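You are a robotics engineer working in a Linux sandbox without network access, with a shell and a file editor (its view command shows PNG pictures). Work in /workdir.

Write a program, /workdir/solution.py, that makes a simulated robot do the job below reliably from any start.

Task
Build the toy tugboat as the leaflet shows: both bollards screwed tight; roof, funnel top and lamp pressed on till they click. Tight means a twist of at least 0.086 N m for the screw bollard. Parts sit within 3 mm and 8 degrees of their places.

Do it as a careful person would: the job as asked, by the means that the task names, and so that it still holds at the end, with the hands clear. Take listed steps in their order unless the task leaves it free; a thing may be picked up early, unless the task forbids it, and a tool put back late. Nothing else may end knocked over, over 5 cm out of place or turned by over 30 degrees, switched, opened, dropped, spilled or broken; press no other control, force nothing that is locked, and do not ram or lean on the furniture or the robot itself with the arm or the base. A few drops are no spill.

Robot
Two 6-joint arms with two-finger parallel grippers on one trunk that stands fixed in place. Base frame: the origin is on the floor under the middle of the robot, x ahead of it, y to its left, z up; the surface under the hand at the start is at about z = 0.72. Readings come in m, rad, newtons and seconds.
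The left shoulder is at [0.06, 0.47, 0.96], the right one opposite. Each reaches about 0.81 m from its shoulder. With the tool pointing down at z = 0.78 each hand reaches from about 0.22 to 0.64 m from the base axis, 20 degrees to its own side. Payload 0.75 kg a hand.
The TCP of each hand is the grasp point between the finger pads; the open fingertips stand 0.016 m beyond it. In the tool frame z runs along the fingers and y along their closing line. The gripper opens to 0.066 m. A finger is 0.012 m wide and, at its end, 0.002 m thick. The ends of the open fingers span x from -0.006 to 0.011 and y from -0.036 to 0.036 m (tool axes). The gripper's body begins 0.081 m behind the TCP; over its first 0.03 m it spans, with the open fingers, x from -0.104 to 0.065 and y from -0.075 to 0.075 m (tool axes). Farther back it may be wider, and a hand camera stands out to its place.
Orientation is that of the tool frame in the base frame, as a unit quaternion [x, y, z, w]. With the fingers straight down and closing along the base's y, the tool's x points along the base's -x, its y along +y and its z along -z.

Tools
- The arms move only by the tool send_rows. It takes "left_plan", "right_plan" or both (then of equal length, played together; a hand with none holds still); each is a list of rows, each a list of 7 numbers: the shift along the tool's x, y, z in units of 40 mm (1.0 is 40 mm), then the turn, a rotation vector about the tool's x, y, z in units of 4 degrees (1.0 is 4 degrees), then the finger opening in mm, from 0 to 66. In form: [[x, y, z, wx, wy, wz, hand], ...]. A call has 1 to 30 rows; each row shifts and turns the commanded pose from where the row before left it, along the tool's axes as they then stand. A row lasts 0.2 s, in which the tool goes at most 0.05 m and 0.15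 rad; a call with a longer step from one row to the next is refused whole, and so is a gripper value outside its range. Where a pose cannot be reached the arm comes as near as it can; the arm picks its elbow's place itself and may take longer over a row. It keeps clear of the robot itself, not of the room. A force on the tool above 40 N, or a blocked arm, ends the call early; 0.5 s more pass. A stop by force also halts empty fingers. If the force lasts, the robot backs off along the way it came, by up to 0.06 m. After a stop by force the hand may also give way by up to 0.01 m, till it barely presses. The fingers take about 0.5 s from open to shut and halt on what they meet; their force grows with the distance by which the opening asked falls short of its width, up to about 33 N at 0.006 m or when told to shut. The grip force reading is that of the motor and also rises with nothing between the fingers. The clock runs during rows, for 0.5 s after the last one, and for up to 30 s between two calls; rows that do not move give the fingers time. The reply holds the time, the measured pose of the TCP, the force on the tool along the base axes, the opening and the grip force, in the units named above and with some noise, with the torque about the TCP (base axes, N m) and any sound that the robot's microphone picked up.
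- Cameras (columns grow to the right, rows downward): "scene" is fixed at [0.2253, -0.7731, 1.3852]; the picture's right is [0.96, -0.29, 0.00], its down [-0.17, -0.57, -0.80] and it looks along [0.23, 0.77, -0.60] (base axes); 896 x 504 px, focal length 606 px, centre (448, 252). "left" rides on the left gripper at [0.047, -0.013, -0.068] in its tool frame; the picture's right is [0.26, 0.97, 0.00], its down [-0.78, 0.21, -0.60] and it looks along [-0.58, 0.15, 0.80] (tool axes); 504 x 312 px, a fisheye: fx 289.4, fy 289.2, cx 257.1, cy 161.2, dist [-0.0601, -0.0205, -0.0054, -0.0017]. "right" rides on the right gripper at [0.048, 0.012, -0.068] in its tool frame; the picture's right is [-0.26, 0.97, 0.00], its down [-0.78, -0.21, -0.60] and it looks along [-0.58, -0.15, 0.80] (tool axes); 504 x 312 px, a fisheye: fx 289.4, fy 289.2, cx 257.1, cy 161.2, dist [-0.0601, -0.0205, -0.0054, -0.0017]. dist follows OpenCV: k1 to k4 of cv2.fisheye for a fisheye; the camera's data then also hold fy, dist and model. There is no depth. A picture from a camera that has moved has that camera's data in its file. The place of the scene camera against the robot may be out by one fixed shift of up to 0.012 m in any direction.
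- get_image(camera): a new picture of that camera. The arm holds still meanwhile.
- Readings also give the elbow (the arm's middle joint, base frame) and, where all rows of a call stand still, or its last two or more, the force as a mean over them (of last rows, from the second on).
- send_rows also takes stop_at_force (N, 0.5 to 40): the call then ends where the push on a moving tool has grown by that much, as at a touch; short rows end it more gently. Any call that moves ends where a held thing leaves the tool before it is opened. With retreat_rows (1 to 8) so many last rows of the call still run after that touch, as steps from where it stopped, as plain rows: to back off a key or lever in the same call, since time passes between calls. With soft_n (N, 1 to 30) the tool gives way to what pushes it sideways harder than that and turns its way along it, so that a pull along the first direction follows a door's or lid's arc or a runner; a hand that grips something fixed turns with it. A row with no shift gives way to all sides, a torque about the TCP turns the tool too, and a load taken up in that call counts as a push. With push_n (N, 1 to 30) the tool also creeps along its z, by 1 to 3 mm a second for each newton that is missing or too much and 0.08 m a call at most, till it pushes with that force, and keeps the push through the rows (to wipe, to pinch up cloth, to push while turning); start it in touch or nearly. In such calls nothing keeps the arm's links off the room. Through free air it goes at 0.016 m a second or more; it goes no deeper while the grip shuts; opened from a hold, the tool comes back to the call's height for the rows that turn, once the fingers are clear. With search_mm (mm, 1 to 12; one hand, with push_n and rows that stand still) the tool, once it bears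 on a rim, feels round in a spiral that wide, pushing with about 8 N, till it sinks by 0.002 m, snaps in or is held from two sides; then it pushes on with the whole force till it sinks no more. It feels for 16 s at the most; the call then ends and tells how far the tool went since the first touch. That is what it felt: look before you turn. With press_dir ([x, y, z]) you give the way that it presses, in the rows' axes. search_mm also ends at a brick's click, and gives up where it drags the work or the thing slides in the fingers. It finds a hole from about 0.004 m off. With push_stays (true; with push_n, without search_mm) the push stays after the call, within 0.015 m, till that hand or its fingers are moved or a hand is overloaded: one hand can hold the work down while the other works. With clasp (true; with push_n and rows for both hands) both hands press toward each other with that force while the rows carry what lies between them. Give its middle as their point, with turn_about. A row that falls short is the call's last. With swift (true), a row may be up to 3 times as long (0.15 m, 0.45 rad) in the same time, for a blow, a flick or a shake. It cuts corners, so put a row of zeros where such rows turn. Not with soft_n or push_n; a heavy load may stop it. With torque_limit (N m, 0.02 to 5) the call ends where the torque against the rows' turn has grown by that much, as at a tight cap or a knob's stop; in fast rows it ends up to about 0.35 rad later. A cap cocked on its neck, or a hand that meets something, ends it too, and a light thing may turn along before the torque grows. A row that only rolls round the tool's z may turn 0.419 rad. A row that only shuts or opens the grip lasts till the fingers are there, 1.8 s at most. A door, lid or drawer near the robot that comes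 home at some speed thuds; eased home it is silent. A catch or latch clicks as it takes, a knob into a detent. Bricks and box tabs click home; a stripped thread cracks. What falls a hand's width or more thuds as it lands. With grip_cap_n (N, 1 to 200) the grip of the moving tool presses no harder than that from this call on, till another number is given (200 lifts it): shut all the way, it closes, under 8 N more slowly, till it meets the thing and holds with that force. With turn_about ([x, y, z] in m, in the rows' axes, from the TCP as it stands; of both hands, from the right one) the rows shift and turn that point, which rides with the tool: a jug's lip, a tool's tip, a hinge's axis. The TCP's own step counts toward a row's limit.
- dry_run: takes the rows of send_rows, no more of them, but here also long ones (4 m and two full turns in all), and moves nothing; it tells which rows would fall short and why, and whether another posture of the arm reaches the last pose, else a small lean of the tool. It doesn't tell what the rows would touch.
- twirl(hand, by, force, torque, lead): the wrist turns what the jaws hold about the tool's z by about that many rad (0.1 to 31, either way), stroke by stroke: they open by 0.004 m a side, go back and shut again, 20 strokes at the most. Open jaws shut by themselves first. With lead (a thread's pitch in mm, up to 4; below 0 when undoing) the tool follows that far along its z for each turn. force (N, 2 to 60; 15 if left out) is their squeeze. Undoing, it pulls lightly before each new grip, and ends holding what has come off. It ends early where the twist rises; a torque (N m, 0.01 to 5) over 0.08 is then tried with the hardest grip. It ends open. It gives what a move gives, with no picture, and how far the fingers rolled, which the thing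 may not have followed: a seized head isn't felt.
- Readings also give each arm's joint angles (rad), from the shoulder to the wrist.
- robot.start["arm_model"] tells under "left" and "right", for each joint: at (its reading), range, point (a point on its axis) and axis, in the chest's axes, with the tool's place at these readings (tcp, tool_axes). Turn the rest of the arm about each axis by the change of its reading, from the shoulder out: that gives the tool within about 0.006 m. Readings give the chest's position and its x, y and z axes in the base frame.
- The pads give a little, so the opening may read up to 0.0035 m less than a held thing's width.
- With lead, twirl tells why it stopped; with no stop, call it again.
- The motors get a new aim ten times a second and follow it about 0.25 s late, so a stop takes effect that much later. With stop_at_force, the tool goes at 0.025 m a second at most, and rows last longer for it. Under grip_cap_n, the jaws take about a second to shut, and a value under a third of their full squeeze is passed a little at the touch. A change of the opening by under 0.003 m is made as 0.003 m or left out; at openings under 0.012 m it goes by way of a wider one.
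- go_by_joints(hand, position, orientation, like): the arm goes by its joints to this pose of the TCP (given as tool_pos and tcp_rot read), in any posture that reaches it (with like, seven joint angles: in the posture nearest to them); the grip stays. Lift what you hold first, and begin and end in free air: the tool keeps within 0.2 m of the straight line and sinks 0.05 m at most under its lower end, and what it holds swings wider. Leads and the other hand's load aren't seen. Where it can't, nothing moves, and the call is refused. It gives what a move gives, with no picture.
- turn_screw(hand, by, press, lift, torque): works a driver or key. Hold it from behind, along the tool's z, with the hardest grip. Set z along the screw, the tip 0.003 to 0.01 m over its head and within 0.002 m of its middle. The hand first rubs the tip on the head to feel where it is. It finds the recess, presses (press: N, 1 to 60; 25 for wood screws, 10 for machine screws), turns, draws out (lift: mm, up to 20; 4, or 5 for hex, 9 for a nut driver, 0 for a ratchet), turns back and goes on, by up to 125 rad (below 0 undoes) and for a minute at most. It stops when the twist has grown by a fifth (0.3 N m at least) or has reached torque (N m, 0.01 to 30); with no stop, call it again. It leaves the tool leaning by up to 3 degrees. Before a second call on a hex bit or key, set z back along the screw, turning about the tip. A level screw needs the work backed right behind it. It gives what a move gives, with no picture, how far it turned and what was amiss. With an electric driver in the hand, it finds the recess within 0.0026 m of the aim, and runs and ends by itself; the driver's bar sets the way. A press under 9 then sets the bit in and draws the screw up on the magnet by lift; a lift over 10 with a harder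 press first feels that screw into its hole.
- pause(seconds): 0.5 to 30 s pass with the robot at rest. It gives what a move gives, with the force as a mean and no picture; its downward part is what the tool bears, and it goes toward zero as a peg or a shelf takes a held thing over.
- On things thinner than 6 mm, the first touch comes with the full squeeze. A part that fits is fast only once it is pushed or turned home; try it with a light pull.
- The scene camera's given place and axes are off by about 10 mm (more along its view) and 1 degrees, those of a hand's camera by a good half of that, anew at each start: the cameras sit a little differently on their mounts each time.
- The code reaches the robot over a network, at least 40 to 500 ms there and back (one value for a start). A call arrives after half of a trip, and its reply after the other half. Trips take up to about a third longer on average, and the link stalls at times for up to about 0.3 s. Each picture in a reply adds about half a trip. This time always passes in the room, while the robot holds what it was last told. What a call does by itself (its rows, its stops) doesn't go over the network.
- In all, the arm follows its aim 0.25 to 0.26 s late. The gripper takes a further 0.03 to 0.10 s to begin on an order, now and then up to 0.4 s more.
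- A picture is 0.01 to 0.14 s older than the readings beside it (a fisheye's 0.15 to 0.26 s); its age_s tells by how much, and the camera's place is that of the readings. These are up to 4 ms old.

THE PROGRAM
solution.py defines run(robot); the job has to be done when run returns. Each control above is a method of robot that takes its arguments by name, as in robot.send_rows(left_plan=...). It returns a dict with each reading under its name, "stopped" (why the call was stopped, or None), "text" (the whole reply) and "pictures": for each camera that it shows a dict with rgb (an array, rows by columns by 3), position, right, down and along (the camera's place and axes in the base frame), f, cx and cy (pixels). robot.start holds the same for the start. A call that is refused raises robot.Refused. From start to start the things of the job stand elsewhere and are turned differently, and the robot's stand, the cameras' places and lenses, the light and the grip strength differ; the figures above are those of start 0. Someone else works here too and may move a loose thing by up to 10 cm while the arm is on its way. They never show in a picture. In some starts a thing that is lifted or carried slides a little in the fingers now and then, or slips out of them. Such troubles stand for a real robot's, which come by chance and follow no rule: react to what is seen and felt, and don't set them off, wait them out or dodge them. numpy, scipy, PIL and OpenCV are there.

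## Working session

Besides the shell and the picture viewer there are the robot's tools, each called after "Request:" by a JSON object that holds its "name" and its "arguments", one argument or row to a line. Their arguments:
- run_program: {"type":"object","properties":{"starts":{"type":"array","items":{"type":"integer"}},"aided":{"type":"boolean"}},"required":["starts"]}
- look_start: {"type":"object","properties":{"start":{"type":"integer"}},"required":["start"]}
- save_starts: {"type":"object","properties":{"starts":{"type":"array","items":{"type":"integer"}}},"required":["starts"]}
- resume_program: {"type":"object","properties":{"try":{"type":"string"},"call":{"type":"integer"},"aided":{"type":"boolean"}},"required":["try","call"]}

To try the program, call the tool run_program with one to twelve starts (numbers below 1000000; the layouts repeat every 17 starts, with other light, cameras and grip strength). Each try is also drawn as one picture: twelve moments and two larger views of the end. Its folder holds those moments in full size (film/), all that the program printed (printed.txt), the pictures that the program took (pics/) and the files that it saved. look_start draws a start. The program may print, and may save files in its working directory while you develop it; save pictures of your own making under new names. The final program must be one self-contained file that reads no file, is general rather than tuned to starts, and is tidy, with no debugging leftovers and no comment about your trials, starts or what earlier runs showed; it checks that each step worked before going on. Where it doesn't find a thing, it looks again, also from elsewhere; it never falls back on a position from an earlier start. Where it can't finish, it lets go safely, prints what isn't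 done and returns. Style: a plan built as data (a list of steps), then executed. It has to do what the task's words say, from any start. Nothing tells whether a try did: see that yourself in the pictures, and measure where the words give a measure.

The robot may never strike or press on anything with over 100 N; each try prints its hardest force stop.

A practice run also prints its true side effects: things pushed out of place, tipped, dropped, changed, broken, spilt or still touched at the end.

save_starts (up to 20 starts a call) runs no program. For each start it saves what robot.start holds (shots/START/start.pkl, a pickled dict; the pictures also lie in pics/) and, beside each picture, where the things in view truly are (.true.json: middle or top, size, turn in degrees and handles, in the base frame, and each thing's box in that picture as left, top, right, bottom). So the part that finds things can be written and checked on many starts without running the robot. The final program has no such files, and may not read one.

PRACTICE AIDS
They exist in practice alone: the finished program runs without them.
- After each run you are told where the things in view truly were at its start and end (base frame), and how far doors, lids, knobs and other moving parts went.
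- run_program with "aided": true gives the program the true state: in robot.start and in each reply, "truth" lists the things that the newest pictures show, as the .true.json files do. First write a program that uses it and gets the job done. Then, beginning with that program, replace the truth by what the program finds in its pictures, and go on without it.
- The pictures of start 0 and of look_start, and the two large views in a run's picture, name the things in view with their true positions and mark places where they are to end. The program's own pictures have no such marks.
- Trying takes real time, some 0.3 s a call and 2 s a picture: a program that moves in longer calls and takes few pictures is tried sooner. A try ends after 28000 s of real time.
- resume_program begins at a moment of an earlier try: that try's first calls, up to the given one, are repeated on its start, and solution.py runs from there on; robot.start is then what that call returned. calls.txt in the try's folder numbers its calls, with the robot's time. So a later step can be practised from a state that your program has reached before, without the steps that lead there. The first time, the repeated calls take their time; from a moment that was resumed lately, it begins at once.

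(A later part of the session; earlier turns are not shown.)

```bash
cd /workdir; cat src/vis.py src/parts.py
```

```text
from geo import *
# ---------------------------------------------------------------- pictures

class Picture:
    """One picture of a hand camera with its fisheye lens."""

    def __init__(self, data):
        self.soft = cv2.GaussianBlur(data["rgb"].astype(np.float32), (0, 0), 0.6)
        self.size = np.array(self.soft.shape[1::-1])
        self.odds = None
        self.focal = np.array([data["f"], data["fy"]])
        self.centre = np.array([data["cx"], data["cy"]])
        self.dist = np.array(data["dist"])
        self.given = frame(data["position"], Rotation.from_matrix(
            np.column_stack([data["right"], data["down"], data["along"]])).as_matrix())
        self.angles = np.linspace(0, 1.35, 600)
        self.bent = self._bend(self.angles)

    def _bend(self, angle):
        k, square = self.dist, angle * angle
        return angle * (1 + square * (k[0] + square * (k[1] + square * (k[2] + square * k[3]))))

    def project(self, points):
        """Pixels of points given in the camera's frame."""
        off_axis = np.maximum(np.hypot(points[..., 0], points[..., 1]), 1e-9)
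        angle = np.arctan2(off_axis, points[..., 2])
        bent = np.where(angle < 1.3, self._bend(np.minimum(angle, 1.3)), angle)
        return self.centre + self.focal * points[..., :2] * (bent / off_axis)[..., None]

    def rays(self, pixels):
        flat = (np.asarray(pixels, float) - self.centre) / self.focal
        bent = np.maximum(np.linalg.norm(flat, axis=-1), 1e-9)
        angle = np.interp(bent, self.bent, self.angles)
        return np.concatenate([flat * (np.sin(angle) / bent)[..., None], np.cos(angle)[..., None]], -1)

    def holds(self, pixels, margin=2.0):
        framed = ((pixels >= margin) & (pixels <= self.size - 1 - margin)).all(-1)
        return framed & (np.linalg.norm((pixels - self.centre) / self.focal, axis=-1) < 0.93)

    def colours(self, pixels):
        pixels = np.asarray(pixels, np.float32)
        flat = pixels.reshape(-1, 2)
        padded = np.zeros((-(-len(flat) // 256) * 256 + 256, 2), np.float32)
        padded[:len(flat)] = flat
        found = cv2.remap(self.soft, padded.reshape(-1, 256, 2), None, cv2.INTER_CUBIC, borderMode=cv2.BORDER_REPLICATE)
        return found.reshape(-1, 3)[:len(flat)].reshape(pixels.shape[:-1] + (3,))

    def board_colour(self):
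        """The colour in which the board shows, or None if too little of it does."""
        pixels = self.soft[::3, ::3].reshape(-1, 3)
        tint = np.log(pixels[:, ::2] + 8) - np.log(pixels[:, 1:2] + 8)
        board = (tint[:, 0] < -0.14) & (np.abs(tint[:, 1]) < 0.16) & (pixels[:, 1] > 50)
        if board.mean() < 0.02:
            return None
        board = (np.abs(tint - np.median(tint[board], 0)).max(1) < 0.07) & (pixels[:, 1] > 50)
        return np.median(pixels[board], 0)

    def sort_hues(self, board):
        """Work out for every other pixel how likely each paint is."""
        logs = np.log(cv2.resize(self.soft, None, fx=0.5, fy=0.5, interpolation=cv2.INTER_AREA) * (PAINTS["teal"] / board) + 8)
        features = np.stack([logs.mean(2), logs[..., 0] - logs[..., 1], logs[..., 2] - logs[..., 1]], -1)[:, :, None]
        table = np.array(list(HUES.values()), np.float32)
        distance = (((features.astype(np.float32) - table[:, 0::2]) / table[:, 1::2]) ** 2).sum(3)
        odds = (1 + distance / 8) ** -5.5 / table[:, 1::2].prod(1) ** 0.5
        self.odds = (255 * odds / (odds.sum(2, keepdims=True) + 0.02)).astype(np.uint8)

    def hues(self, pixels):
        cell = np.clip((pixels + 0.5) / 2, 0, self.size // 2 - 1).astype(int)
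        return self.odds[cell[..., 1], cell[..., 0]]


def render(camera, bodies, rays):
    """Depth, body index, shaded colour and hue that a camera would see along its rays; bodies are (shape, pose)."""
    depth, owner, hue = np.full(len(rays), np.inf), np.full(len(rays), -1), np.full(len(rays), -1)
    colour = np.tile(np.array(PAINTS["table"], np.float32), (len(rays), 1))
    for index, (shape, pose) in enumerate(bodies):
        local = inverse(pose) @ camera
        reach, face = shape.cast(local[:3, 3], rays @ local[:3, :3].T)
        nearer = np.flatnonzero(reach < depth)
        upward = shape.normals[face[nearer]] @ pose[2, :3]
        mirrors = (shape.paints[face[nearer]] == HUE_OF["steel"]) & (upward < 0.5)
        depth[nearer], owner[nearer], hue[nearer] = reach[nearer], index, np.where(mirrors, -1, shape.paints[face[nearer]])
        colour[nearer] = shape.colours[face[nearer]] * np.where(mirrors, 0.36, 0.72 + 0.28 * upward)[:, None]
    return depth, owner, colour, hue


class Edges:
    """Points on the visible edges of one body in one picture, and where the picture shows them."""

    def __init__(self, **fields):
        self.__dict__.update(fields)

    def only(self, keep):
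        return Edges(**{k: v[keep] if isinstance(v, np.ndarray) else v for k, v in self.__dict__.items()})


def expected_edges(picture, camera, bodies, wanted, spacing=4.0, guard=None):
    """For each wanted body, its edges that should show, with the colour step expected across them."""
    found = []
    for index in wanted:
        shape, pose = bodies[index]
        local = inverse(camera) @ pose
        edge, fraction = shape.outline(inverse(local)[:3, 3], spacing / picture.focal[0])
        points, tangents = shape.on_edges(edge, fraction)
        seen = carry(local, points)
        pixels = picture.project(seen)
        along = unit(picture.project(carry(local, points + tangents * 1e-4)) - pixels)
        edges = Edges(body=index, edge=edge, fraction=fraction, points=points, pixels=pixels,
                      normals=along[:, ::-1] * (1, -1), depth=np.linalg.norm(seen, axis=1))
        keep = picture.holds(pixels, 3.0) & (seen[:, 2] > 0)
        if guard is not None:
            cell = np.clip(np.round(pixels).astype(int), 0, picture.size - 1)
            keep &= ~guard[cell[:, 1], cell[:, 0]]
        found.append(edges.only(keep))
    if not found:
        return []
    probes = np.concatenate([e.pixels[:, None] + e.normals[:, None] * np.array([-1.3, -0.25, 0.25, 1.3])[:, None]
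                             for e in found])
    depth, owner, colour, _ = render(camera, bodies, picture.rays(probes.reshape(-1, 2)))
    depth, owner, colour = depth.reshape(-1, 4), owner.reshape(-1, 4), colour.reshape(-1, 4, 3)
    start = 0
    for k, edges in enumerate(found):
        part = slice(start, start + len(edges.depth))
        start = part.stop
        beyond, mine = depth[part] - edges.depth[:, None], owner[part] == edges.body
        slack = 0.0008 + 0.012 * edges.depth[:, None]
        touching = (mine & (np.abs(beyond) < 2 * slack))[:, 1:3].any(1)
        open_view = (beyond[:, 1:3].max(1) > -0.5 * slack[:, 0]) & ((beyond > -slack) | mine).all(1)
        gap = np.clip(np.minimum(beyond[:, 2], 1) - np.minimum(beyond[:, 1], 1), -0.008, 0.008) / 0.008
        gap = np.where(np.abs(gap) > 0.3, gap, 0)[:, None]
        before, after = colour[part, 0] * (1 + 0.2 * np.minimum(gap, 0)), colour[part, 3] * (1 - 0.2 * np.maximum(gap, 0))
        edges.step, edges.border = after - before, mine[:, 0] != mine[:, 3]
        plain = (np.abs(colour[part, 0] - colour[part, 1]).max(1) < 25) & (np.abs(colour[part, 2] - colour[part, 3]).max(1) < 25)
        edges.plain = plain
        found[k] = edges.only(touching & open_view & (np.linalg.norm(edges.step, axis=1) > 14))
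    return found


def match_edges(picture, edges, reach):
    """Search across each expected edge for the colour step that suits it best."""
    steps = np.arange(-reach - 1.0, reach + 1.01, 0.5)
    lines = edges.pixels[:, None] + edges.normals[:, None] * steps[:, None]
    side = edges.normals[:, None, ::-1] * (1, -1)
    profile = (picture.colours(lines - side) + picture.colours(lines) + picture.colours(lines + side)) / 3
    slope = profile[:, 2:] - profile[:, :-2]
    steps = steps[1:-1]
    way = unit(edges.step)[:, None]
    rise = (slope * way).sum(2)
    stray = np.linalg.norm(slope - rise[..., None] * way, axis=2)
    peak = np.zeros_like(rise, bool)
    peak[:, 1:-1] = (rise[:, 1:-1] >= rise[:, :-2]) & (rise[:, 1:-1] > rise[:, 2:])
    due = np.linalg.norm(edges.step, axis=1)[:, None] * 0.3
    merit = np.minimum(rise - 0.5 * stray, due + 0.2 * rise) * np.exp(-0.5 * (steps / (0.8 * reach)) ** 2)
    merit = np.where(peak & picture.holds(lines[:, 1:-1], 1.0), merit, -1)
    best = np.clip(merit.argmax(1), 1, len(steps) - 2)
    row = np.arange(len(best))
    low, top, high = rise[row, best - 1], rise[row, best], rise[row, best + 1]
    offset = steps[best] + 0.25 * np.clip((low - high) / np.minimum(low - 2 * top + high, -1e-6), -1, 1)
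    edges.offset = offset
    edges.target = edges.pixels + edges.normals * offset[:, None]
    edges.weight = np.where((merit[row, best] > 0) & (top > np.maximum(2.0, 0.2 * due[:, 0])), top ** 2 / (top ** 2 + 64), 0)
    edges.weight *= np.where(edges.plain, 1, 0.4)
    return edges


def edge_terms(picture, local, edges, scale):
    """Residuals in pixels, their derivatives by a small motion of the body in its own frame, and robust weights."""
    seen = carry(local, edges.points)
    pixels = picture.project(seen)
    miss = ((pixels - edges.target) * edges.normals).sum(1)
    slope = np.stack([((picture.project(seen + 1e-6 * axis) - pixels) * edges.normals).sum(1) / 1e-6
                      for axis in local[:3, :3].T], 1)
    weight = edges.weight / (1 + (miss / scale) ** 2) ** 2
    return miss, np.hstack([slope, cross(edges.points, slope)]), weight
from arm import *
# ---------------------------------------------------------------- the kit (millimetres; x points to the bow)

BOARD_TOP, TABLE_TOP = 0.728, 0.7205
QUARTER = np.pi / 2
ROUND = 24
PAD = np.array([3.6, 0.0, 12.9]) * MM
TILTS = np.radians([*range(-130, -60, 10), *range(-60, 61, 5), *range(70, 131, 10)])


def spot(x=0.0, y=0.0, z=0.0, rot=None):
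    return frame((x, y, z), rot)


def mirrored(half):
    return np.array([(x, -y) for x, y in half] + list(half[::-1]))


def oblong(length, width):
    return mirrored([(-length, width), (length, width)])


def polygon(radius, sides=20):
    angles = (np.arange(sides) + 0.5) * 2 * np.pi / sides
    return radius * np.column_stack([np.cos(angles), np.sin(angles)])


def level(outline, z):
    return np.column_stack([outline, np.full(len(outline), z)])


def inset(outline, by):
    inward = unit(np.roll(outline, -1, 0) - outline)[:, ::-1] * (-1, 1)
    before = np.roll(inward, 1, 0)
    return outline + by * (inward + before) / (1 + (inward * before).sum(1))[:, None]


def wall(quarter, out, along=0.0, z=0.0):
    """A frame on an upright wall that faces so many quarter turns from the bow."""
    return frame(rot=rot_z(quarter * QUARTER)) @ spot(out, along, z, np.array([[0, 0, 1.0], [1, 0, 0], [0, 1, 0]]))


STUDS, HOLES, POCKETS = (-109.5, 104.0), (-109.0, 105.0), (-45.6, 19.3)
RIM, FLOOR, DECK, CABIN, HOUSE, ROOF, RING = 43.4, 18.2, 5.9, 35.3, 30.1, 10.6, 13.6
POST, CUP, PEG, FORK = -26.1, (71.1, 29.0), (-75.8, 35.2), (-165.6, 0.0, 35.6)


def hull_shape():
    rim = mirrored([(-135.3, 48.1), (-117.0, 57.3), (26.8, 57.3), (63.1, 52.9), (93.2, 43.1), (118.2, 26.5), (133.5, 7.4)])
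    shape = Shape().loft([level(rim * (0.894, 0.786), 0), level(rim, RIM), level(inset(rim, 4.2), RIM),
                          level(inset(rim, 7.1), FLOOR)], "red")
    for x in STUDS:
        shape.turned([(6.9, FLOOR), (6.9, 43.8)], "red", spot(x))
        shape.turned([(4.0, 43.8), (4.0, 62.0), (3.0, 63.9)], "white", spot(x))
    for x in POCKETS:
        walls = ((17.7, FLOOR), (17.7, 22.6), (14.8, 22.6), (14.8, FLOOR))
        shape.loft([level(oblong(half, half) + (x, 0), z) for half, z in walls], "red", (False, False))
    for y in ((-31.4, -23.7), (23.7, 31.4)):
        shape.box((-177.4, -130.3), y, (22.0, 32.1), "red")
        shape.box((-177.4, -169.9), y, (32.1, 42.3), "red").box((-161.3, -153.8), y, (32.1, 42.3), "red")
    return shape


def deck_shape():
    rim = mirrored([(-135.1, 48.2), (-119.2, 57.7), (27.9, 57.7), (64.8, 53.1), (95.1, 43.0), (120.0, 26.0), (135.1, 7.0)])
    shape = Shape().prism(rim, 0, DECK, "tan").box((-45.0, 45.3), (-23.1, 23.1), (DECK, 18.5), "tan")
    for x in HOLES:
        shape.patch(polygon(4.56), spot(x, 0, DECK), "hole")
    for side in (-1, 1):
        shape.turned([(6.87, DECK), (6.87, 17.0)], "tan", spot(PEG[0], side * PEG[1]))
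        shape.tube(10.46, 13.45, DECK, 12.3, "tan", spot(CUP[0], side * CUP[1]))
    return shape


def cabin_shape():
    shape = Shape().loft([level(oblong(49.85, 27.85), z) for z in (0, 14.4, CABIN)], ["blue", "white"])
    shape.box((10.8, 43.1), (-19.1, 19.1), (CABIN, 42.5), "white")
    shape.turned([(5.75, CABIN), (5.75, 77.6), (4.5, 77.6), (4.5, 85.3), (3.0, 86.8)], "white", spot(POST))
    for quarter in (1, 3):
        for along in (-33.9, -11.3, 11.3, 33.9):
            shape.patch(polygon(5.87), wall(quarter, 27.85, along, 24.85), "glass")
    return shape


def house_shape():
    shape = Shape().box((-21, 21), (-23.9, 23.9), (0, HOUSE), "yellow").box((-18.4, 18.4), (-21.35, 21.35), (HOUSE, 35.4), "yellow")
    for quarter in range(4):
        out, middle, half = (23.9, 9.25, 7.57) if quarter % 2 else (21.0, 10.6, 8.65)
        for along in (-middle, middle):
            shape.patch(oblong(half, 6.05), wall(quarter, out, along, 21.9), "glass")
    return shape


def life_ring_shape():
    corners = ((12.8, 3.2), (12.8, 8.3), (11.2, 8.3), (11.2, 3.2))
    profile = [(r + 3.2 * np.sin(a), z - 3.2 * np.cos(a))
               for k, (r, z) in enumerate(corners) for a in (k + np.array([0, 0.5, 1])) * QUARTER]
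    return Shape().turned(profile + profile[:1], "orange", caps=(False, False), smooth=True)


def lamp_shape():
    dome = [(7.27, 8.7)] + [(7.27 * np.cos(a), 13.1 + 7.3 * np.sin(a)) for a in np.linspace(0, 1.4, 6)]
    return Shape().turned([(7.1, 0), (7.1, 8.7)], "orange").turned(dome, "amber", smooth=True)


def wheel_shape():
    shape, axle = Shape(), spot(rot=rot_x(QUARTER))
    for low in (-22.6, 19.4):
        shape.prism(polygon(25.0, 8), low, low + 3.2, "yellow", axle)
    for low in (-32.8, 22.6):
        shape.turned([(3.5, low), (3.5, low + 10.2)], "white", axle)
    for k in range(4):
        shape.box((-24.5, 24.5), (-19.4, 19.4), (-1, 1), "yellow", spot(rot=rot_y((k + 0.5) * np.pi / 4)))
    return shape


def finger_shape(side):
    """A finger in the tool's frame, with the hand shut."""
    rings = []
    for z, front in ((-81, 19.2), (-59, 19.1), (-57, 23.6), (-54, 25.8), (-51, 27.0), (-48, 27.1), (-45, 26.4),
                     (-42, 24.2), (-38, 19.3), (15.88, 8.55)):
        back = 15.8 - z
        low, inner, outer = -1.36 - 0.358 * min(back, 68), 0.1 * min(back, 73) - 0.05, 1.81 + 0.442 * back if z > -40 else 27.07
        near, far = sorted((side * inner, side * outer))
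        rings.append(np.array([(low, near, z), (front, near, z), (front, far, z), (low, far, z)]))
    return Shape().loft(rings, "finger").done()


FINGERS = {side: finger_shape(side) for side in (-1, 1)}


class Pinch:
    """Where a part may be held: the point between the pads, the width there, and the headings of the closing line.

    Without headings the part is held end to end."""

    def __init__(self, point, width, headings=(0,), toll=0.0):
        self.point, self.width, self.toll = np.array(point) * MM, width * MM, toll
        turns = [tool_turn(yaw, tilt) for yaw in np.radians(headings) for tilt in TILTS] or [rot_x(QUARTER), rot_x(-QUARTER)]
        self.tools = [frame(self.point, turn if len(headings) else turn @ tool_turn(0, 0)) @ frame(-PAD) for turn in turns]


class Kind:
    """A sort of part: its shape, how often it repeats in a turn, its pinches and the ways it can lie."""

    def __init__(self, name, shape, repeats=1, pinches=(), tumbles=(), flips=False, rolls=False):
        self.name, self.shape, self.repeats, self.pinches = name, shape.done(), repeats, pinches
        self.turns_that_count = np.array([1, not rolls, repeats != ROUND])
        self.twins = [frame(rot=rot_z(k * 2 * np.pi / repeats)) for k in range(repeats)]
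        if flips:
            self.twins += [twin @ frame(UP * self.shape.high[2], rot_x(np.pi)) for twin in self.twins]
        self.rests = [frame(-UP * (self.shape.vertices @ turn[2]).min(), turn) for turn in (np.eye(3), *tumbles)]


class Part:
    def __init__(self, kind, pose):
        self.kind, self.shape, self.pose, self.fitted = kind, kind.shape, pose, False

    @property
    def middle(self):
        return carry(self.pose, self.shape.middle)

    @property
    def top(self):
        return carry(self.pose, self.shape.vertices)[:, 2].max()

    @property
    def upright(self):
        return min(lean(self.pose @ twin) for twin in self.kind.twins) < 0.4

    def misfit(self, seat):
        """How far the part is beside and above a seat, and by what angle it is turned from it."""
        miss = self.middle - carry(seat, self.shape.middle)
        turns = [vector_of((inverse(seat @ twin) @ self.pose)[:3, :3]) for twin in self.kind.twins]
        return np.hypot(*miss[:2]), miss[2], np.linalg.norm(min(turns, key=np.linalg.norm) * self.kind.turns_that_count)


ON_SIDE, ON_EDGE, OVER = rot_y(QUARTER), rot_x(QUARTER), rot_y(np.pi)
ANY_WAY = range(0, 360, 15)

BOARD = Kind("board", Shape().box((-349.2, 349.2), (-179.1, 179.1), (-7.6, 0), "teal"), 2)
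HULL = Kind("hull", hull_shape())
DECK_PLATE = Kind("deck", deck_shape(), 1, [Pinch((x, 0, 13), 46.2, (0, 180), toll) for x, toll in ((-6, 0), (-28, 3), (16, 3), (30, 6))])
WEIGHT = Kind("ballast weight", Shape().box((-13.85, 13.85), (-13.85, 13.85), (0, 19.3), "steel"), 4,
              [Pinch((0, 0, 13.5), 27.7)], [ON_SIDE], True)
BOLLARD = Kind("bollard", Shape().turned([(8.5, 0), (8.5, 7.45), (12.57, 7.45), (12.57, 17.8), (8.6, 19), (2, 20)], "black"),
               ROUND, [Pinch((0, 0, 12.8), 25.1)], [ON_SIDE, OVER])
BARREL = Kind("barrel", Shape().turned([(9.7, z) for z in (0, 7.3, 9.9, 17.6, 20.2, 27.5)],
                                       ["brown", "hoop", "brown", "hoop", "brown"]),
              ROUND, [Pinch((0, 0, 17), 19.4)], [ON_SIDE], True)
LIFE_RING = Kind("life ring", life_ring_shape(), ROUND, [Pinch((0, 0, 7.5), 32.0)], [], True)
CABIN_BOX = Kind("cabin", cabin_shape(), 1, [Pinch((0, 0, 24), 55.7, (0, 180)), Pinch((POST, 0, 56), 11.5, ANY_WAY, 3.0)],
                 [ON_EDGE, ON_EDGE.T])
RED_RING, WHITE_RING = (Kind(f"{paint} funnel ring", Shape().tube(6.5, 14.8, 0, RING, paint), ROUND,
                             [Pinch((0, 0, 8.5), 29.6)], [ON_SIDE], True) for paint in ("red", "white"))
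FUNNEL_TOP = Kind("funnel top", Shape().turned([(15.77, 0), (15.77, 16.6), (12.5, 16.6), (12.5, 12.4)], "black"),
                  ROUND, [Pinch((0, 0, 9), 31.5)], [ON_SIDE, OVER])
WHEELHOUSE = Kind("wheelhouse", house_shape(), 2, [Pinch((0, 0, 21), 47.8), Pinch((0, 0, 21), 42.0, (90,))], [ON_SIDE, ON_EDGE, OVER])
ROOF_PLATE = Kind("roof", Shape().box((-22.8, 22.8), (-25.75, 25.75), (0, ROOF), "blue").tube(7.3, 10.6, ROOF, 22.3, "blue"), 2,
                  [Pinch((0, 0, 7.5), 51.5), Pinch((0, 0, 7.5), 45.6, (90,)), Pinch((0, 0, 17.5), 21.2, ANY_WAY[:12], 3.0)],
                  [OVER, ON_SIDE, ON_EDGE])
MAST = Kind("mast", Shape().turned([(7, 0), (7, 26), (3.64, 26), (3.64, 57.2), (2.24, 57.2), (2.24, 65.2), (1, 66.7)], "white"),
            ROUND, [Pinch((0, 0, 19.5), 14.0)], [ON_SIDE])
PENNANT = Kind("pennant", Shape().tube(4.15, 7, 0, 17.6, "green").prism([(6.5, 0.3), (31.7, 9), (6.5, 17.5)], -1, 1, "green",
                                                                      spot(rot=ON_EDGE)),
               1, [Pinch((0, 0, 9.5), 14.0, (0, 180)), Pinch((0, 0, 9.5), 14.0, (-30, -15, 15, 30, 150, 165, 195, 210), 1.0),
                   Pinch((0, 0, 13.5), 14.0, (-45, -30, 0, 30, 45, 135, 150, 180, 210, 225), 3.0)],
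               [rot_y(0.19) @ ON_EDGE], True)
LAMP = Kind("lamp", lamp_shape(), ROUND, [Pinch((0, 0, 9.5), 14.4), Pinch((0, 0, 10.2), 20.3, (), 4.0)], [ON_SIDE])
WHEEL = Kind("paddle wheel", wheel_shape(), 2, [Pinch((0, 0, 15), 45.2)], rolls=True)

KIT = [CABIN_BOX, WHEEL, WHEELHOUSE, ROOF_PLATE, WEIGHT, WEIGHT, FUNNEL_TOP, RED_RING, RED_RING, WHITE_RING, LIFE_RING,
       LIFE_RING, BARREL, BARREL, BOLLARD, BOLLARD, MAST, PENNANT, LAMP]
```

```bash
cd /workdir; cat src/space.py src/bench.py src/steps.py
```

```text
from parts import *
# ---------------------------------------------------------------- free space

GAZE = unit([0.0, -0.33, 1.0])
MARGINS = ((0, 0.2), (1, 0.4), (2, 0.6), (4, 0.8), (7, 0.8), (12, 12.0))
AMPLE = len(MARGINS)
STAND_FRONT, STAND_TOP = 0.183, 0.84
HAND_BOXES = (((-28, 28), (-79, 79), (-115, -78)), ((-110, -20), (-29, 29), (-140, -84)),
              ((20, 70), (-5, 31), (-112, -62)), ((-35, 35), (-35, 35), (-230, -115)))
KNUCKLE = ((-30, 29), (6, 30), (-81, -37))
FINGER_POINTS, KNUCKLE_POINTS = FINGERS[1].skin(3 * MM), Shape().box(*KNUCKLE, "finger").done().skin(9 * MM)
FINGER_POINTS = FINGER_POINTS[FINGER_POINTS[:, 2] > -0.04]
PALM_POINTS = np.concatenate([Shape().box(*box, "finger").done().skin(10 * MM) for box in HAND_BOXES])


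def paired(points, opening):
    one = points + (0, opening / 2, 0)
    return np.concatenate([one, one * (1, -1, 1)])


def palm_points(arm, opening):
    return np.concatenate([PALM_POINTS * (1, arm.mirror, 1), paired(KNUCKLE_POINTS, opening)])


def hand_points(arm, opening):
    return np.concatenate([palm_points(arm, opening), paired(FINGER_POINTS, opening)])


def lifted(poses, by):
    return poses + frame(UP * by) - np.eye(4)


def height_map(parts, corner, cells, cell, floor):
    top = np.full(cells, floor, np.float32)
    faces = [carry(part.pose, part.shape.vertices)[part.shape.quads[part.shape.normals @ part.pose[2, :3] > 0.02]] for part in parts]
    for face in sorted((face for some in faces for face in some), key=lambda face: face[:, 2].max()):
        cv2.fillConvexPoly(top, np.round((face[:, :2] - corner)[:, ::-1] / cell * 16).astype(np.int32), float(face[:, 2].max()), shift=4)
    return top


class Ground:
    """Height maps of all that stands on the table, each with a wider margin than the one before."""

    def __init__(self, parts, back_wall=(1, 0), floor=TABLE_TOP, corner=(0.1, -0.6), size=(800, 1200)):
        self.corner, self.size, self.floor = np.array(corner), np.array(size), floor
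        top = height_map(parts, self.corner, size, MM, floor)
        beyond = corner[0] + np.arange(size[0]) * MM - back_wall[0]
        behind = np.abs(corner[1] + np.arange(size[1]) * MM - back_wall[1]) < 0.3
        top = np.maximum(top, floor + np.clip(1.75 * beyond, 0, 0.33)[:, None] * behind).astype(np.float32)
        if floor == TABLE_TOP:
            top[:int((STAND_FRONT - corner[0]) / MM)] = STAND_TOP
        maps, grown = [], 0
        for across, above in MARGINS:
            top = cv2.dilate(top, cv2.getStructuringElement(cv2.MORPH_ELLIPSE, (2 * (across - grown) + 1,) * 2))
            maps.append((top + np.float32(above * MM - floor)).astype(np.float16))
            grown = across
        self.maps = np.stack(maps, -1).reshape(-1, AMPLE)

    def cells(self, points):
        cell = np.clip(((points[..., :2] - self.corner) / MM + 0.5).astype(int), 0, self.size - 1)
        return cell[..., 0] * self.size[1] + cell[..., 1]

    def room(self, poses, points):
        """For each pose, how many of the margins the points keep; 0 is a collision."""
        kept = np.zeros(len(poses), int)
        for start in range(0, len(poses), 100):
            some = poses[start:start + 100]
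            placed = points @ some[:, :3, :3].transpose(0, 2, 1) + (some[:, None, :3, 3] - UP * self.floor)
            cells, kept[start:start + 100] = self.cells(placed), AMPLE
            pose, point = np.nonzero(self.maps[cells, -1] > placed[..., 2])
            np.minimum.at(kept, start + pose, (self.maps[cells[pose, point]] <= placed[pose, point, 2:]).sum(1))
        return kept

    def hides(self, target, eyes):
        """Whether something stands between a point and each of the eyes."""
        line = target + unit(eyes - target)[:, None] * np.arange(0.025, 0.12, 0.003)[:, None]
        return (self.maps[self.cells(line), 2] > line[..., 2] - self.floor).any(1)


def raised(arm, joints, height):
    """The joints that hold the tool at a height, drawn toward the shoulder as far as the reach demands."""
    pose = arm.pose_at(joints)
    lift, inward = max(height - pose[2, 3], 0), unit((arm.base[:3, 3] - pose[:3, 3]) * (1, 1, 0))
    for ease, back in ((ease, back) for ease in (1, 0.7, 0.4, 0) for back in np.arange(0, 0.6 * lift + MM, 0.005)):
        turn = rot_of(vector_of(tool_turn(heading(pose) + np.pi, 0) @ pose[:3, :3].T) * (1 - ease))
        high = frame(pose[:3, 3] + UP * lift + inward * back, turn @ pose[:3, :3])
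        if arm.reaches(high) and np.abs(arm.joints_at(high) - joints).max() < 1.5:
            return arm.joints_at(high)
    return joints


def route(arm, ground, goal, points):
    """The lowest series of joint angles that takes the points, which ride with the tool, clear to the goal."""
    start, best = arm.joints, None
    ends = [arm.pose_at(start), arm.pose_at(goal)]
    tight = ground.room(np.array(ends), points)
    for lift in (None, 0.0, 0.025, 0.05, 0.08, 0.12, 0.17, 0.23):
        stops = [start, goal]
        if lift is not None:
            stops[1:1] = [raised(arm, joints, max(end[2, 3] for end in ends) + lift) for joints in stops]
        poses = np.array([arm.pose_at(joints) for a, b in zip(stops, stops[1:])
                          for joints in np.linspace(a, b, int(np.abs(b - a).max() / 0.025) + 2)])
        due = np.full(len(poses), AMPLE)
        for end, room in zip(ends, tight):
            if room < AMPLE:
                due = np.minimum(due, room + np.linalg.norm(poses[:, :3, 3] - end[:3, 3], axis=1) // 0.012)
        short = np.maximum(due - ground.room(poses, points), 0).max()
        if best is None or short < best[0]:
            best = short, stops
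        if short == 0:
            break
    if best[0] > 2:
        raise Setback(f"the {arm.side} arm has no free way")
    stops = best[1]
    return [stop for before, stop in zip(stops, stops[1:]) if np.abs(stop - before).max() > 1e-3]


def viewpoint(arm, ground, target, distance, taken=(), slant=0.45):
    """Joint angles from which the hand's camera sees a point well, and from another side than the eyes in `taken`."""
    ahead, poses = arm.bearing(target), []
    for yaw, tilt in ((ahead + yaw, tilt) for yaw in np.radians(range(-150, 151, 15)) for tilt in np.radians(range(-40, 41, 10))):
        turn = tool_turn(yaw, tilt)
        poses.append(frame(target - turn @ carry(arm.mount, GAZE * distance), turn))
    poses = np.array(poses)
    poses = poses[arm.reaches(poses)]
    poses = poses[ground.room(lifted(poses, -0.015), hand_points(arm, WIDE_OPEN)) == AMPLE]
    if not len(poses):
        return None
    eyes, joints = (poses @ arm.mount)[:, :3, 3], arm.joints_at(poses)
    sights = unit(eyes - target)
    cost = 4 * (np.arccos(sights[:, 2]) - slant) ** 2 + 0.25 * np.abs(joints - arm.joints).max(1) + 3 * ground.hides(target, eyes)
    cost += 0.3 * np.maximum(0.6 - joints[:, [2, 4]], 0).sum(1) / 0.3 + 0.1 * np.abs(joints[:, 5])
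    for eye in taken:
        cost += 1.5 * np.exp(-0.5 * (np.linalg.norm(sights - unit(eye - target), axis=1) / 0.35) ** 2)
    return joints[cost.argmin()]
from scene import *
# ---------------------------------------------------------------- what stands on the table

ROUGH = np.array([30 * MM, 30 * MM, 10 * MM, 0.04, 0.04, 0.3])
NEARBY = FLAT * (0.2, 0.2, 1, 1, 1, 0.3)
DRIFT = np.array([1.2 * MM] * 3 + [0.006] * 3)
OVERVIEWS = ((0.29, -5, 66), (0.33, 5, 30), (0.33, 5, 10), (0.38, 14, 66))
SURVEY = ((-0.1, 0.05), (0.07, 0.07), (0.04, 0.25), (-0.15, 0.25))
BOARD_IN_HULL = frame((-0.018, -0.06, 0))
UNKNOWN = Part(Kind("unknown", Shape().box((0, 800), (-600, 600), (0, 90), "table")), frame((0.1, 0, BOARD_TOP)))
SURE, LIKELY = 0.9, 0.68
NOTHING = np.zeros((0, 3))


def note(*a): pass  #DEV


def overlap(one, other):
    """Whether the middle of either part lies within the other."""
    inside = [carry(inverse(a.pose), b.middle) for a, b in ((one, other), (other, one))]
    return any(((point > part.shape.low - 2 * MM) & (point < part.shape.high + 2 * MM)).all()
               for point, part in zip(inside, (one, other)) if part.shape.radius < 0.1)


def play(part):
    """How far a part may stand from where it is thought to be."""
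    turn = 0.35 * MM / part.shape.radius
    if part.kind in (HULL, BOARD):
        return np.array([0.15 * MM] * 3 + [turn / 2] * 3)
    return np.array([0.5 * MM, 0.5 * MM, 0.3 * MM, turn, turn, turn]) * (1 if part.fitted else (1, 1, 0.7, 0.3, 0.3, 1))


def suspects(layers, shots, known, kind, rest, count):
    """Places where parts of this kind may lie in this way, each with its merit."""
    on_end, found = abs(kind.rests[rest][2, 2]) > 0.9, []
    turns = (0, np.pi) if kind.repeats == 1 or not on_end else (0, QUARTER) if kind.repeats == 2 else (0,)
    for score, pose in layers.guesses(kind, rest, count + 6):
        if score < 0.1 or len(found) > count and sum(worth > SURE for worth, _ in found) >= count:
            break
        parts = [Part(kind, spun(pose, turn, carry(pose, kind.shape.middle))) for turn in turns]
        trials = [(merit(nearest(shots, part.middle, 5), known, part, NEARBY)[0], part) for part in parts]
        found.append(max(trials, key=lambda trial: trial[0]))
    return found


class Bench:
    """All that is known of the things on the table, and the moves that serve to look at them."""

    def __init__(self, link):
        self.arms, self.parts, self.missing = link.arms, [], list(KIT)
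        self.hull, self.board, self.leads = None, None, []

    def loose(self, kind):
        return [part for part in self.parts if part.kind is kind and not part.fitted]

    def ground(self, *without, wary=False, coming=()):
        """The free space; a wary one also keeps above anything that has not been found."""
        wall = self.hull.pose[:2, 3] + (0.14, 0.05) if self.hull else (0.6, 0)
        return Ground([part for part in self.parts if part not in without] + [UNKNOWN] * wary + list(coming), wall)

    def travel(self, arm, joints, ground, load=NOTHING):
        """Take an arm, with the points of its load, to some joint angles; the other one makes way first."""
        other = self.arms[arm is self.arms[0]]
        if np.abs(other.joints - other.rest).max() > 0.1:
            self.park(other)
        self.go(arm, joints, ground, load)

    def climb(self, arm):
        """Raise an empty hand over all that may stand on the table unseen."""
        short = BOARD_TOP + UNKNOWN.shape.high[2] + 0.015 - carry(arm.pose, hand_points(arm, arm.opening))[:, 2].min()
        if short > 0.01:
            self.go(arm, raised(arm, arm.joints, arm.pose[2, 3] + short), self.ground())

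    def park(self, arm):
        if self.missing:
            self.climb(arm)
        self.go(arm, arm.rest, self.ground(wary=bool(self.missing)))

    def go(self, arm, joints, ground, load=NOTHING):
        if not arm.in_step:
            arm.get_in_step()
        arm.trim = np.eye(4)
        stops = [arm.joints] + route(arm, ground, joints, np.concatenate([hand_points(arm, arm.opening), load]))
        if len(stops) > 1:
            arm.follow(np.concatenate([arm.path_to(a, b) for a, b in zip(stops, stops[1:])]), settle=2)

    def look(self, arm, *doubtful, spread=DRIFT, host=None):
        """Take a picture, and correct the arm's reading by the parts in it that are not in doubt.

        The place of the `host` is corrected too, and a loose part that is plainly not there counts as lost."""
        shot = Shot(arm, arm.photograph())
        poses = {part: part.pose for part in self.parts if part not in doubtful}
        shares = register(shot, self.parts, {part: play(part) for part in poses}, spread, (8, 4, 2))
        shot.shares = {part: share for part, (share, count) in shares.items() if count >= 40}
        shot.moved = step_of(inverse(poses[host]) @ host.pose) if host else None  #DEV
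        for part, pose in poses.items():
            part.pose = part.pose if part is host else pose
        arm.trim = shot.camera @ inverse(arm.mount) @ inverse(arm.pose) @ arm.trim
        shot.quality = np.median(list(shot.shares.values()) or [0])  #DEV
        if np.median(list(shot.shares.values()) or [0]) > 0.45:
            for part, share in shot.shares.items():
                if share < 0.2 and not part.fitted and agreement([shot], around(self.parts, part), part) < 0.12:
                    note('  audit', part.kind.name, share, shot)  #DEV
                    self.lose(part)
        return shot

    def visit(self, arm, target, distances):
        """Bring the camera before a spot from several sides in turn."""
        ground, eyes = self.ground(wary=True), []
        self.climb(arm)
        for distance in distances:
            joints = viewpoint(arm, ground, target, distance, eyes)
            if joints is not None:
                self.travel(arm, joints, ground)
                eyes.append((arm.pose @ arm.mount)[:3, 3])
                yield

    def overview(self, arm, aside=0.0):
        shots = []
        for x, tilt, opening in OVERVIEWS:
            pose = frame((x, (aside - 0.03) * arm.mirror, 1.04), tool_turn(0, np.radians(tilt)))
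            if not shots or np.abs(arm.joints_at(pose) - arm.joints).max() > 0.05:
                self.travel(arm, arm.joints_at(pose), self.ground(wary=True))
            arm.set_grip(opening * MM)
            shots.append(Shot(arm, arm.photograph()))
        return shots

    def find_big(self, kind, shots, layers):
        """Find the hull or the deck in pictures that do not yet agree with each other."""
        pose, trials = layers.guesses(kind, 0, 1)[0][1], []
        for turn in (0, np.pi):
            parts = [Part(kind, spun(pose, turn, pose[:3, 3])) for _ in shots]
            scores = [np.prod(fit([shot], [part], [part], ROUGH, (20, 14, 10, 6, 3, 2))) for shot, part in zip(shots, parts)]
            trials.append((sum(scores), parts[np.argmax(scores)].pose))
        pose = max(trials, key=lambda trial: trial[0])[1]
        return Part(kind, frame((*pose[:2, 3], BOARD_TOP), rot_z(heading(pose))))

    def get_bearings(self, arm):
        """Calibrate an arm on the hull and the deck, from another place if they do not show well."""
        for aside in (0.0, -0.08, 0.06):
            arm.base, arm.zero = arm.shoulder.copy(), np.zeros(6)
            shots, parts = self.overview(arm, aside), self.parts
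            if find_mount(arm, shots) < 0.5:
                continue
            if not parts:
                layers = Layers(shots, [], (0.1, -0.4), (0.75, 0.4), 4 * MM, BOARD_TOP)
                parts = [self.find_big(kind, shots, layers) for kind in (HULL, DECK_PLATE)]
            for shot in shots:
                align(shot, parts)
            if np.median(calibrate(shots, parts, [] if self.parts else parts, (20, 14, 10, 7, 5, 3))) > 0.45:
                self.parts, self.hull, self.hull.fitted = parts, parts[0], True
                return shots
        raise Setback("the hull and the deck do not show")

    def survey(self):
        """Look the whole table over with both hands, calibrating them on the way, and find the parts."""
        self.parts, self.missing, self.hull, everything = [], list(KIT), None, []
        for arm in self.arms:
            shots = self.get_bearings(arm)
            for count, (ahead, aside) in enumerate(SURVEY):
                for _ in self.visit(arm, self.hull.pose[:3, 3] + (ahead, 0.015 - aside * arm.mirror, 0.01), (0.28, 0.22)):
                    shots.append(Shot(arm, arm.photograph()))
                    if count < 2:
                        align(shots[-1], self.parts)
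                        calibrate(shots, self.parts, [], (10, 5))
            everything += shots
        calibrate(everything, self.parts, self.parts, (8, 5, 3))
        self.board = Part(BOARD, self.hull.pose @ BOARD_IN_HULL)
        self.board.fitted = True
        self.parts.append(self.board)
        middle = self.hull.pose[:2, 3]
        for usual in (True, False):
            doubtful = self.search(everything, middle - (0.3, 0.42), middle + (0.2, 0.45), SURE, usual)
        self.quality = calibrate(everything, self.parts, self.parts, (5, 3, 2))
        self.check(doubtful)
        self.seek(everywhere=True)

    def search(self, shots, low, high, least, usual=False):
        """Find missing parts in pictures of a patch of the table, lying as they usually do or in any way; gives the doubtful finds."""
        if not self.missing or not shots:
            return []
        layers, doubtful = Layers(shots, self.parts, low, high, 2 * MM), []
        found = [suspect for kind in dict.fromkeys(self.missing) for rest in range(len(kind.rests))
                 if not usual or rest == (kind is LAMP)
                 for suspect in suspects(layers, shots, self.parts, kind, rest, self.missing.count(kind))]
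        for worth, part in sorted(found, key=lambda suspect: -suspect[0]):
            if worth > LIKELY - 0.15 and part.kind in self.missing and not any(overlap(part, other) for other in self.parts + doubtful):
                if worth > least:
                    part.merit = worth  #DEV
                    note('  found', part.kind.name, worth, part.middle / MM, np.degrees(lean(part.pose)))  #DEV
                    self.add(part)
                else:
                    note('  doubtful', part.kind.name, worth, part.middle / MM, np.degrees(lean(part.pose)))  #DEV
                    doubtful.append(part)
        return doubtful

    def search_round(self, spot, reach, distances, least):
        arms = self.arms[::1 if spot[1] < 0 else -1]
        for arm in arms:
            shots = [self.look(arm) for _ in self.visit(arm, spot, distances)]
            note('  seek', spot / MM, [kind.name for kind in self.missing], *shots)  #DEV
            if shots:
                return self.search(shots, spot[:2] - reach, spot[:2] + reach, least)
        return []

    def check(self, doubtful):
        """Take a close look at the likeliest of some doubtful finds."""
        for part in doubtful[:3]:
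            if part.kind in self.missing:
                self.search_round(part.middle, part.shape.radius + 0.04, (0.2, 0.18, 0.18), LIKELY)

    def seek(self, everywhere=False):
        """Look for the missing parts where they were last seen, and then, if asked, all over the table."""
        spots = [self.hull.pose[:3, 3] + (x, y, 0.01) for y in (0.1, -0.08, 0.29, -0.27) for x in (-0.13, 0.07)] * everywhere
        while self.missing and (self.leads or spots):
            self.check(self.search_round((self.leads or spots).pop(0), 0.15, (0.28, 0.24, 0.22), SURE))
        self.leads = []

    def add(self, part):
        self.missing.remove(part.kind)
        self.parts.append(part)

    def lose(self, part, spot=None):
        """Forget where a part is, and note where to look for it first."""
        self.parts.remove(part)
        self.missing.append(part.kind)
        self.leads.append(np.append((part.middle if spot is None else spot)[:2], BOARD_TOP + 0.015))
from plan import *
# ---------------------------------------------------------------- the plan

class Step:
    """A part to be fitted: on which part and where, how deep it goes in, and which of its points have to meet."""

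    def __init__(self, name, kind, host, at, depth, fasten=None, marks=((0, 0, 0),), yaw=0.0, rests=0.0):
        self.name, self.kind, self.host, self.fasten, self.rests = name, kind, host, fasten, rests * MM
        self.offset, self.depth, self.marks = frame(np.array(at) * MM, rot_z(yaw)), depth * MM, np.array(marks) * MM


def corners(length, width):
    return level(oblong(length, width), 0)


STEPS = [
    Step("aft ballast weight", WEIGHT, "hull", (POCKETS[0], 0, FLOOR), 4.4, marks=corners(14, 14)),
    Step("fore ballast weight", WEIGHT, "hull", (POCKETS[1], 0, FLOOR), 4.4, marks=corners(14, 14)),
    Step("deck", DECK_PLATE, "hull", (-0.75, 0, RIM), 20.5, marks=[(x, 0, 0) for x in HOLES]),
    Step("aft bollard", BOLLARD, "hull", (STUDS[0], 0, RIM + DECK), 14.6, "screw", rests=7.6),
    Step("fore bollard", BOLLARD, "hull", (STUDS[1], 0, RIM + DECK), 14.6, "screw", rests=7.6),
    Step("port barrel", BARREL, "deck", (*CUP, DECK), 6.4),
    Step("starboard barrel", BARREL, "deck", (CUP[0], -CUP[1], DECK), 6.4),
    Step("port life ring", LIFE_RING, "deck", (*PEG, DECK), 11.1),
    Step("starboard life ring", LIFE_RING, "deck", (PEG[0], -PEG[1], DECK), 11.1),
    Step("cabin", CABIN_BOX, "deck", (0.15, 0, DECK), 12.6, marks=corners(45, 23)),
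    Step("lower red funnel ring", RED_RING, "cabin", (POST, 0, CABIN), 51.5),
    Step("white funnel ring", WHITE_RING, "cabin", (POST, 0, CABIN + RING), 51.5 - RING),
    Step("upper red funnel ring", RED_RING, "cabin", (POST, 0, CABIN + 2 * RING), 51.5 - 2 * RING),
    Step("funnel top", FUNNEL_TOP, "cabin", (POST, 0, CABIN + 3 * RING), 51.5 - 3 * RING, "press", rests=5),
    Step("wheelhouse", WHEELHOUSE, "cabin", (26.95, 0, CABIN), 7.2, marks=corners(16, 19)),
    Step("roof", ROOF_PLATE, "wheelhouse", (0, 0, HOUSE), 5.3, "press", corners(18, 21), rests=2),
    Step("mast", MAST, "roof", (0, 0, ROOF), 11.7),
    Step("pennant", PENNANT, "mast", (0, 0, 26), 40.7, yaw=np.pi),
    Step("lamp", LAMP, "mast", (0, 0, 57.2), 9.5, "press", rests=4),
    Step("paddle wheel", WHEEL, "hull", FORK, 27.0, marks=[(0, y, 0) for y in (-27, 27)]),
]
```

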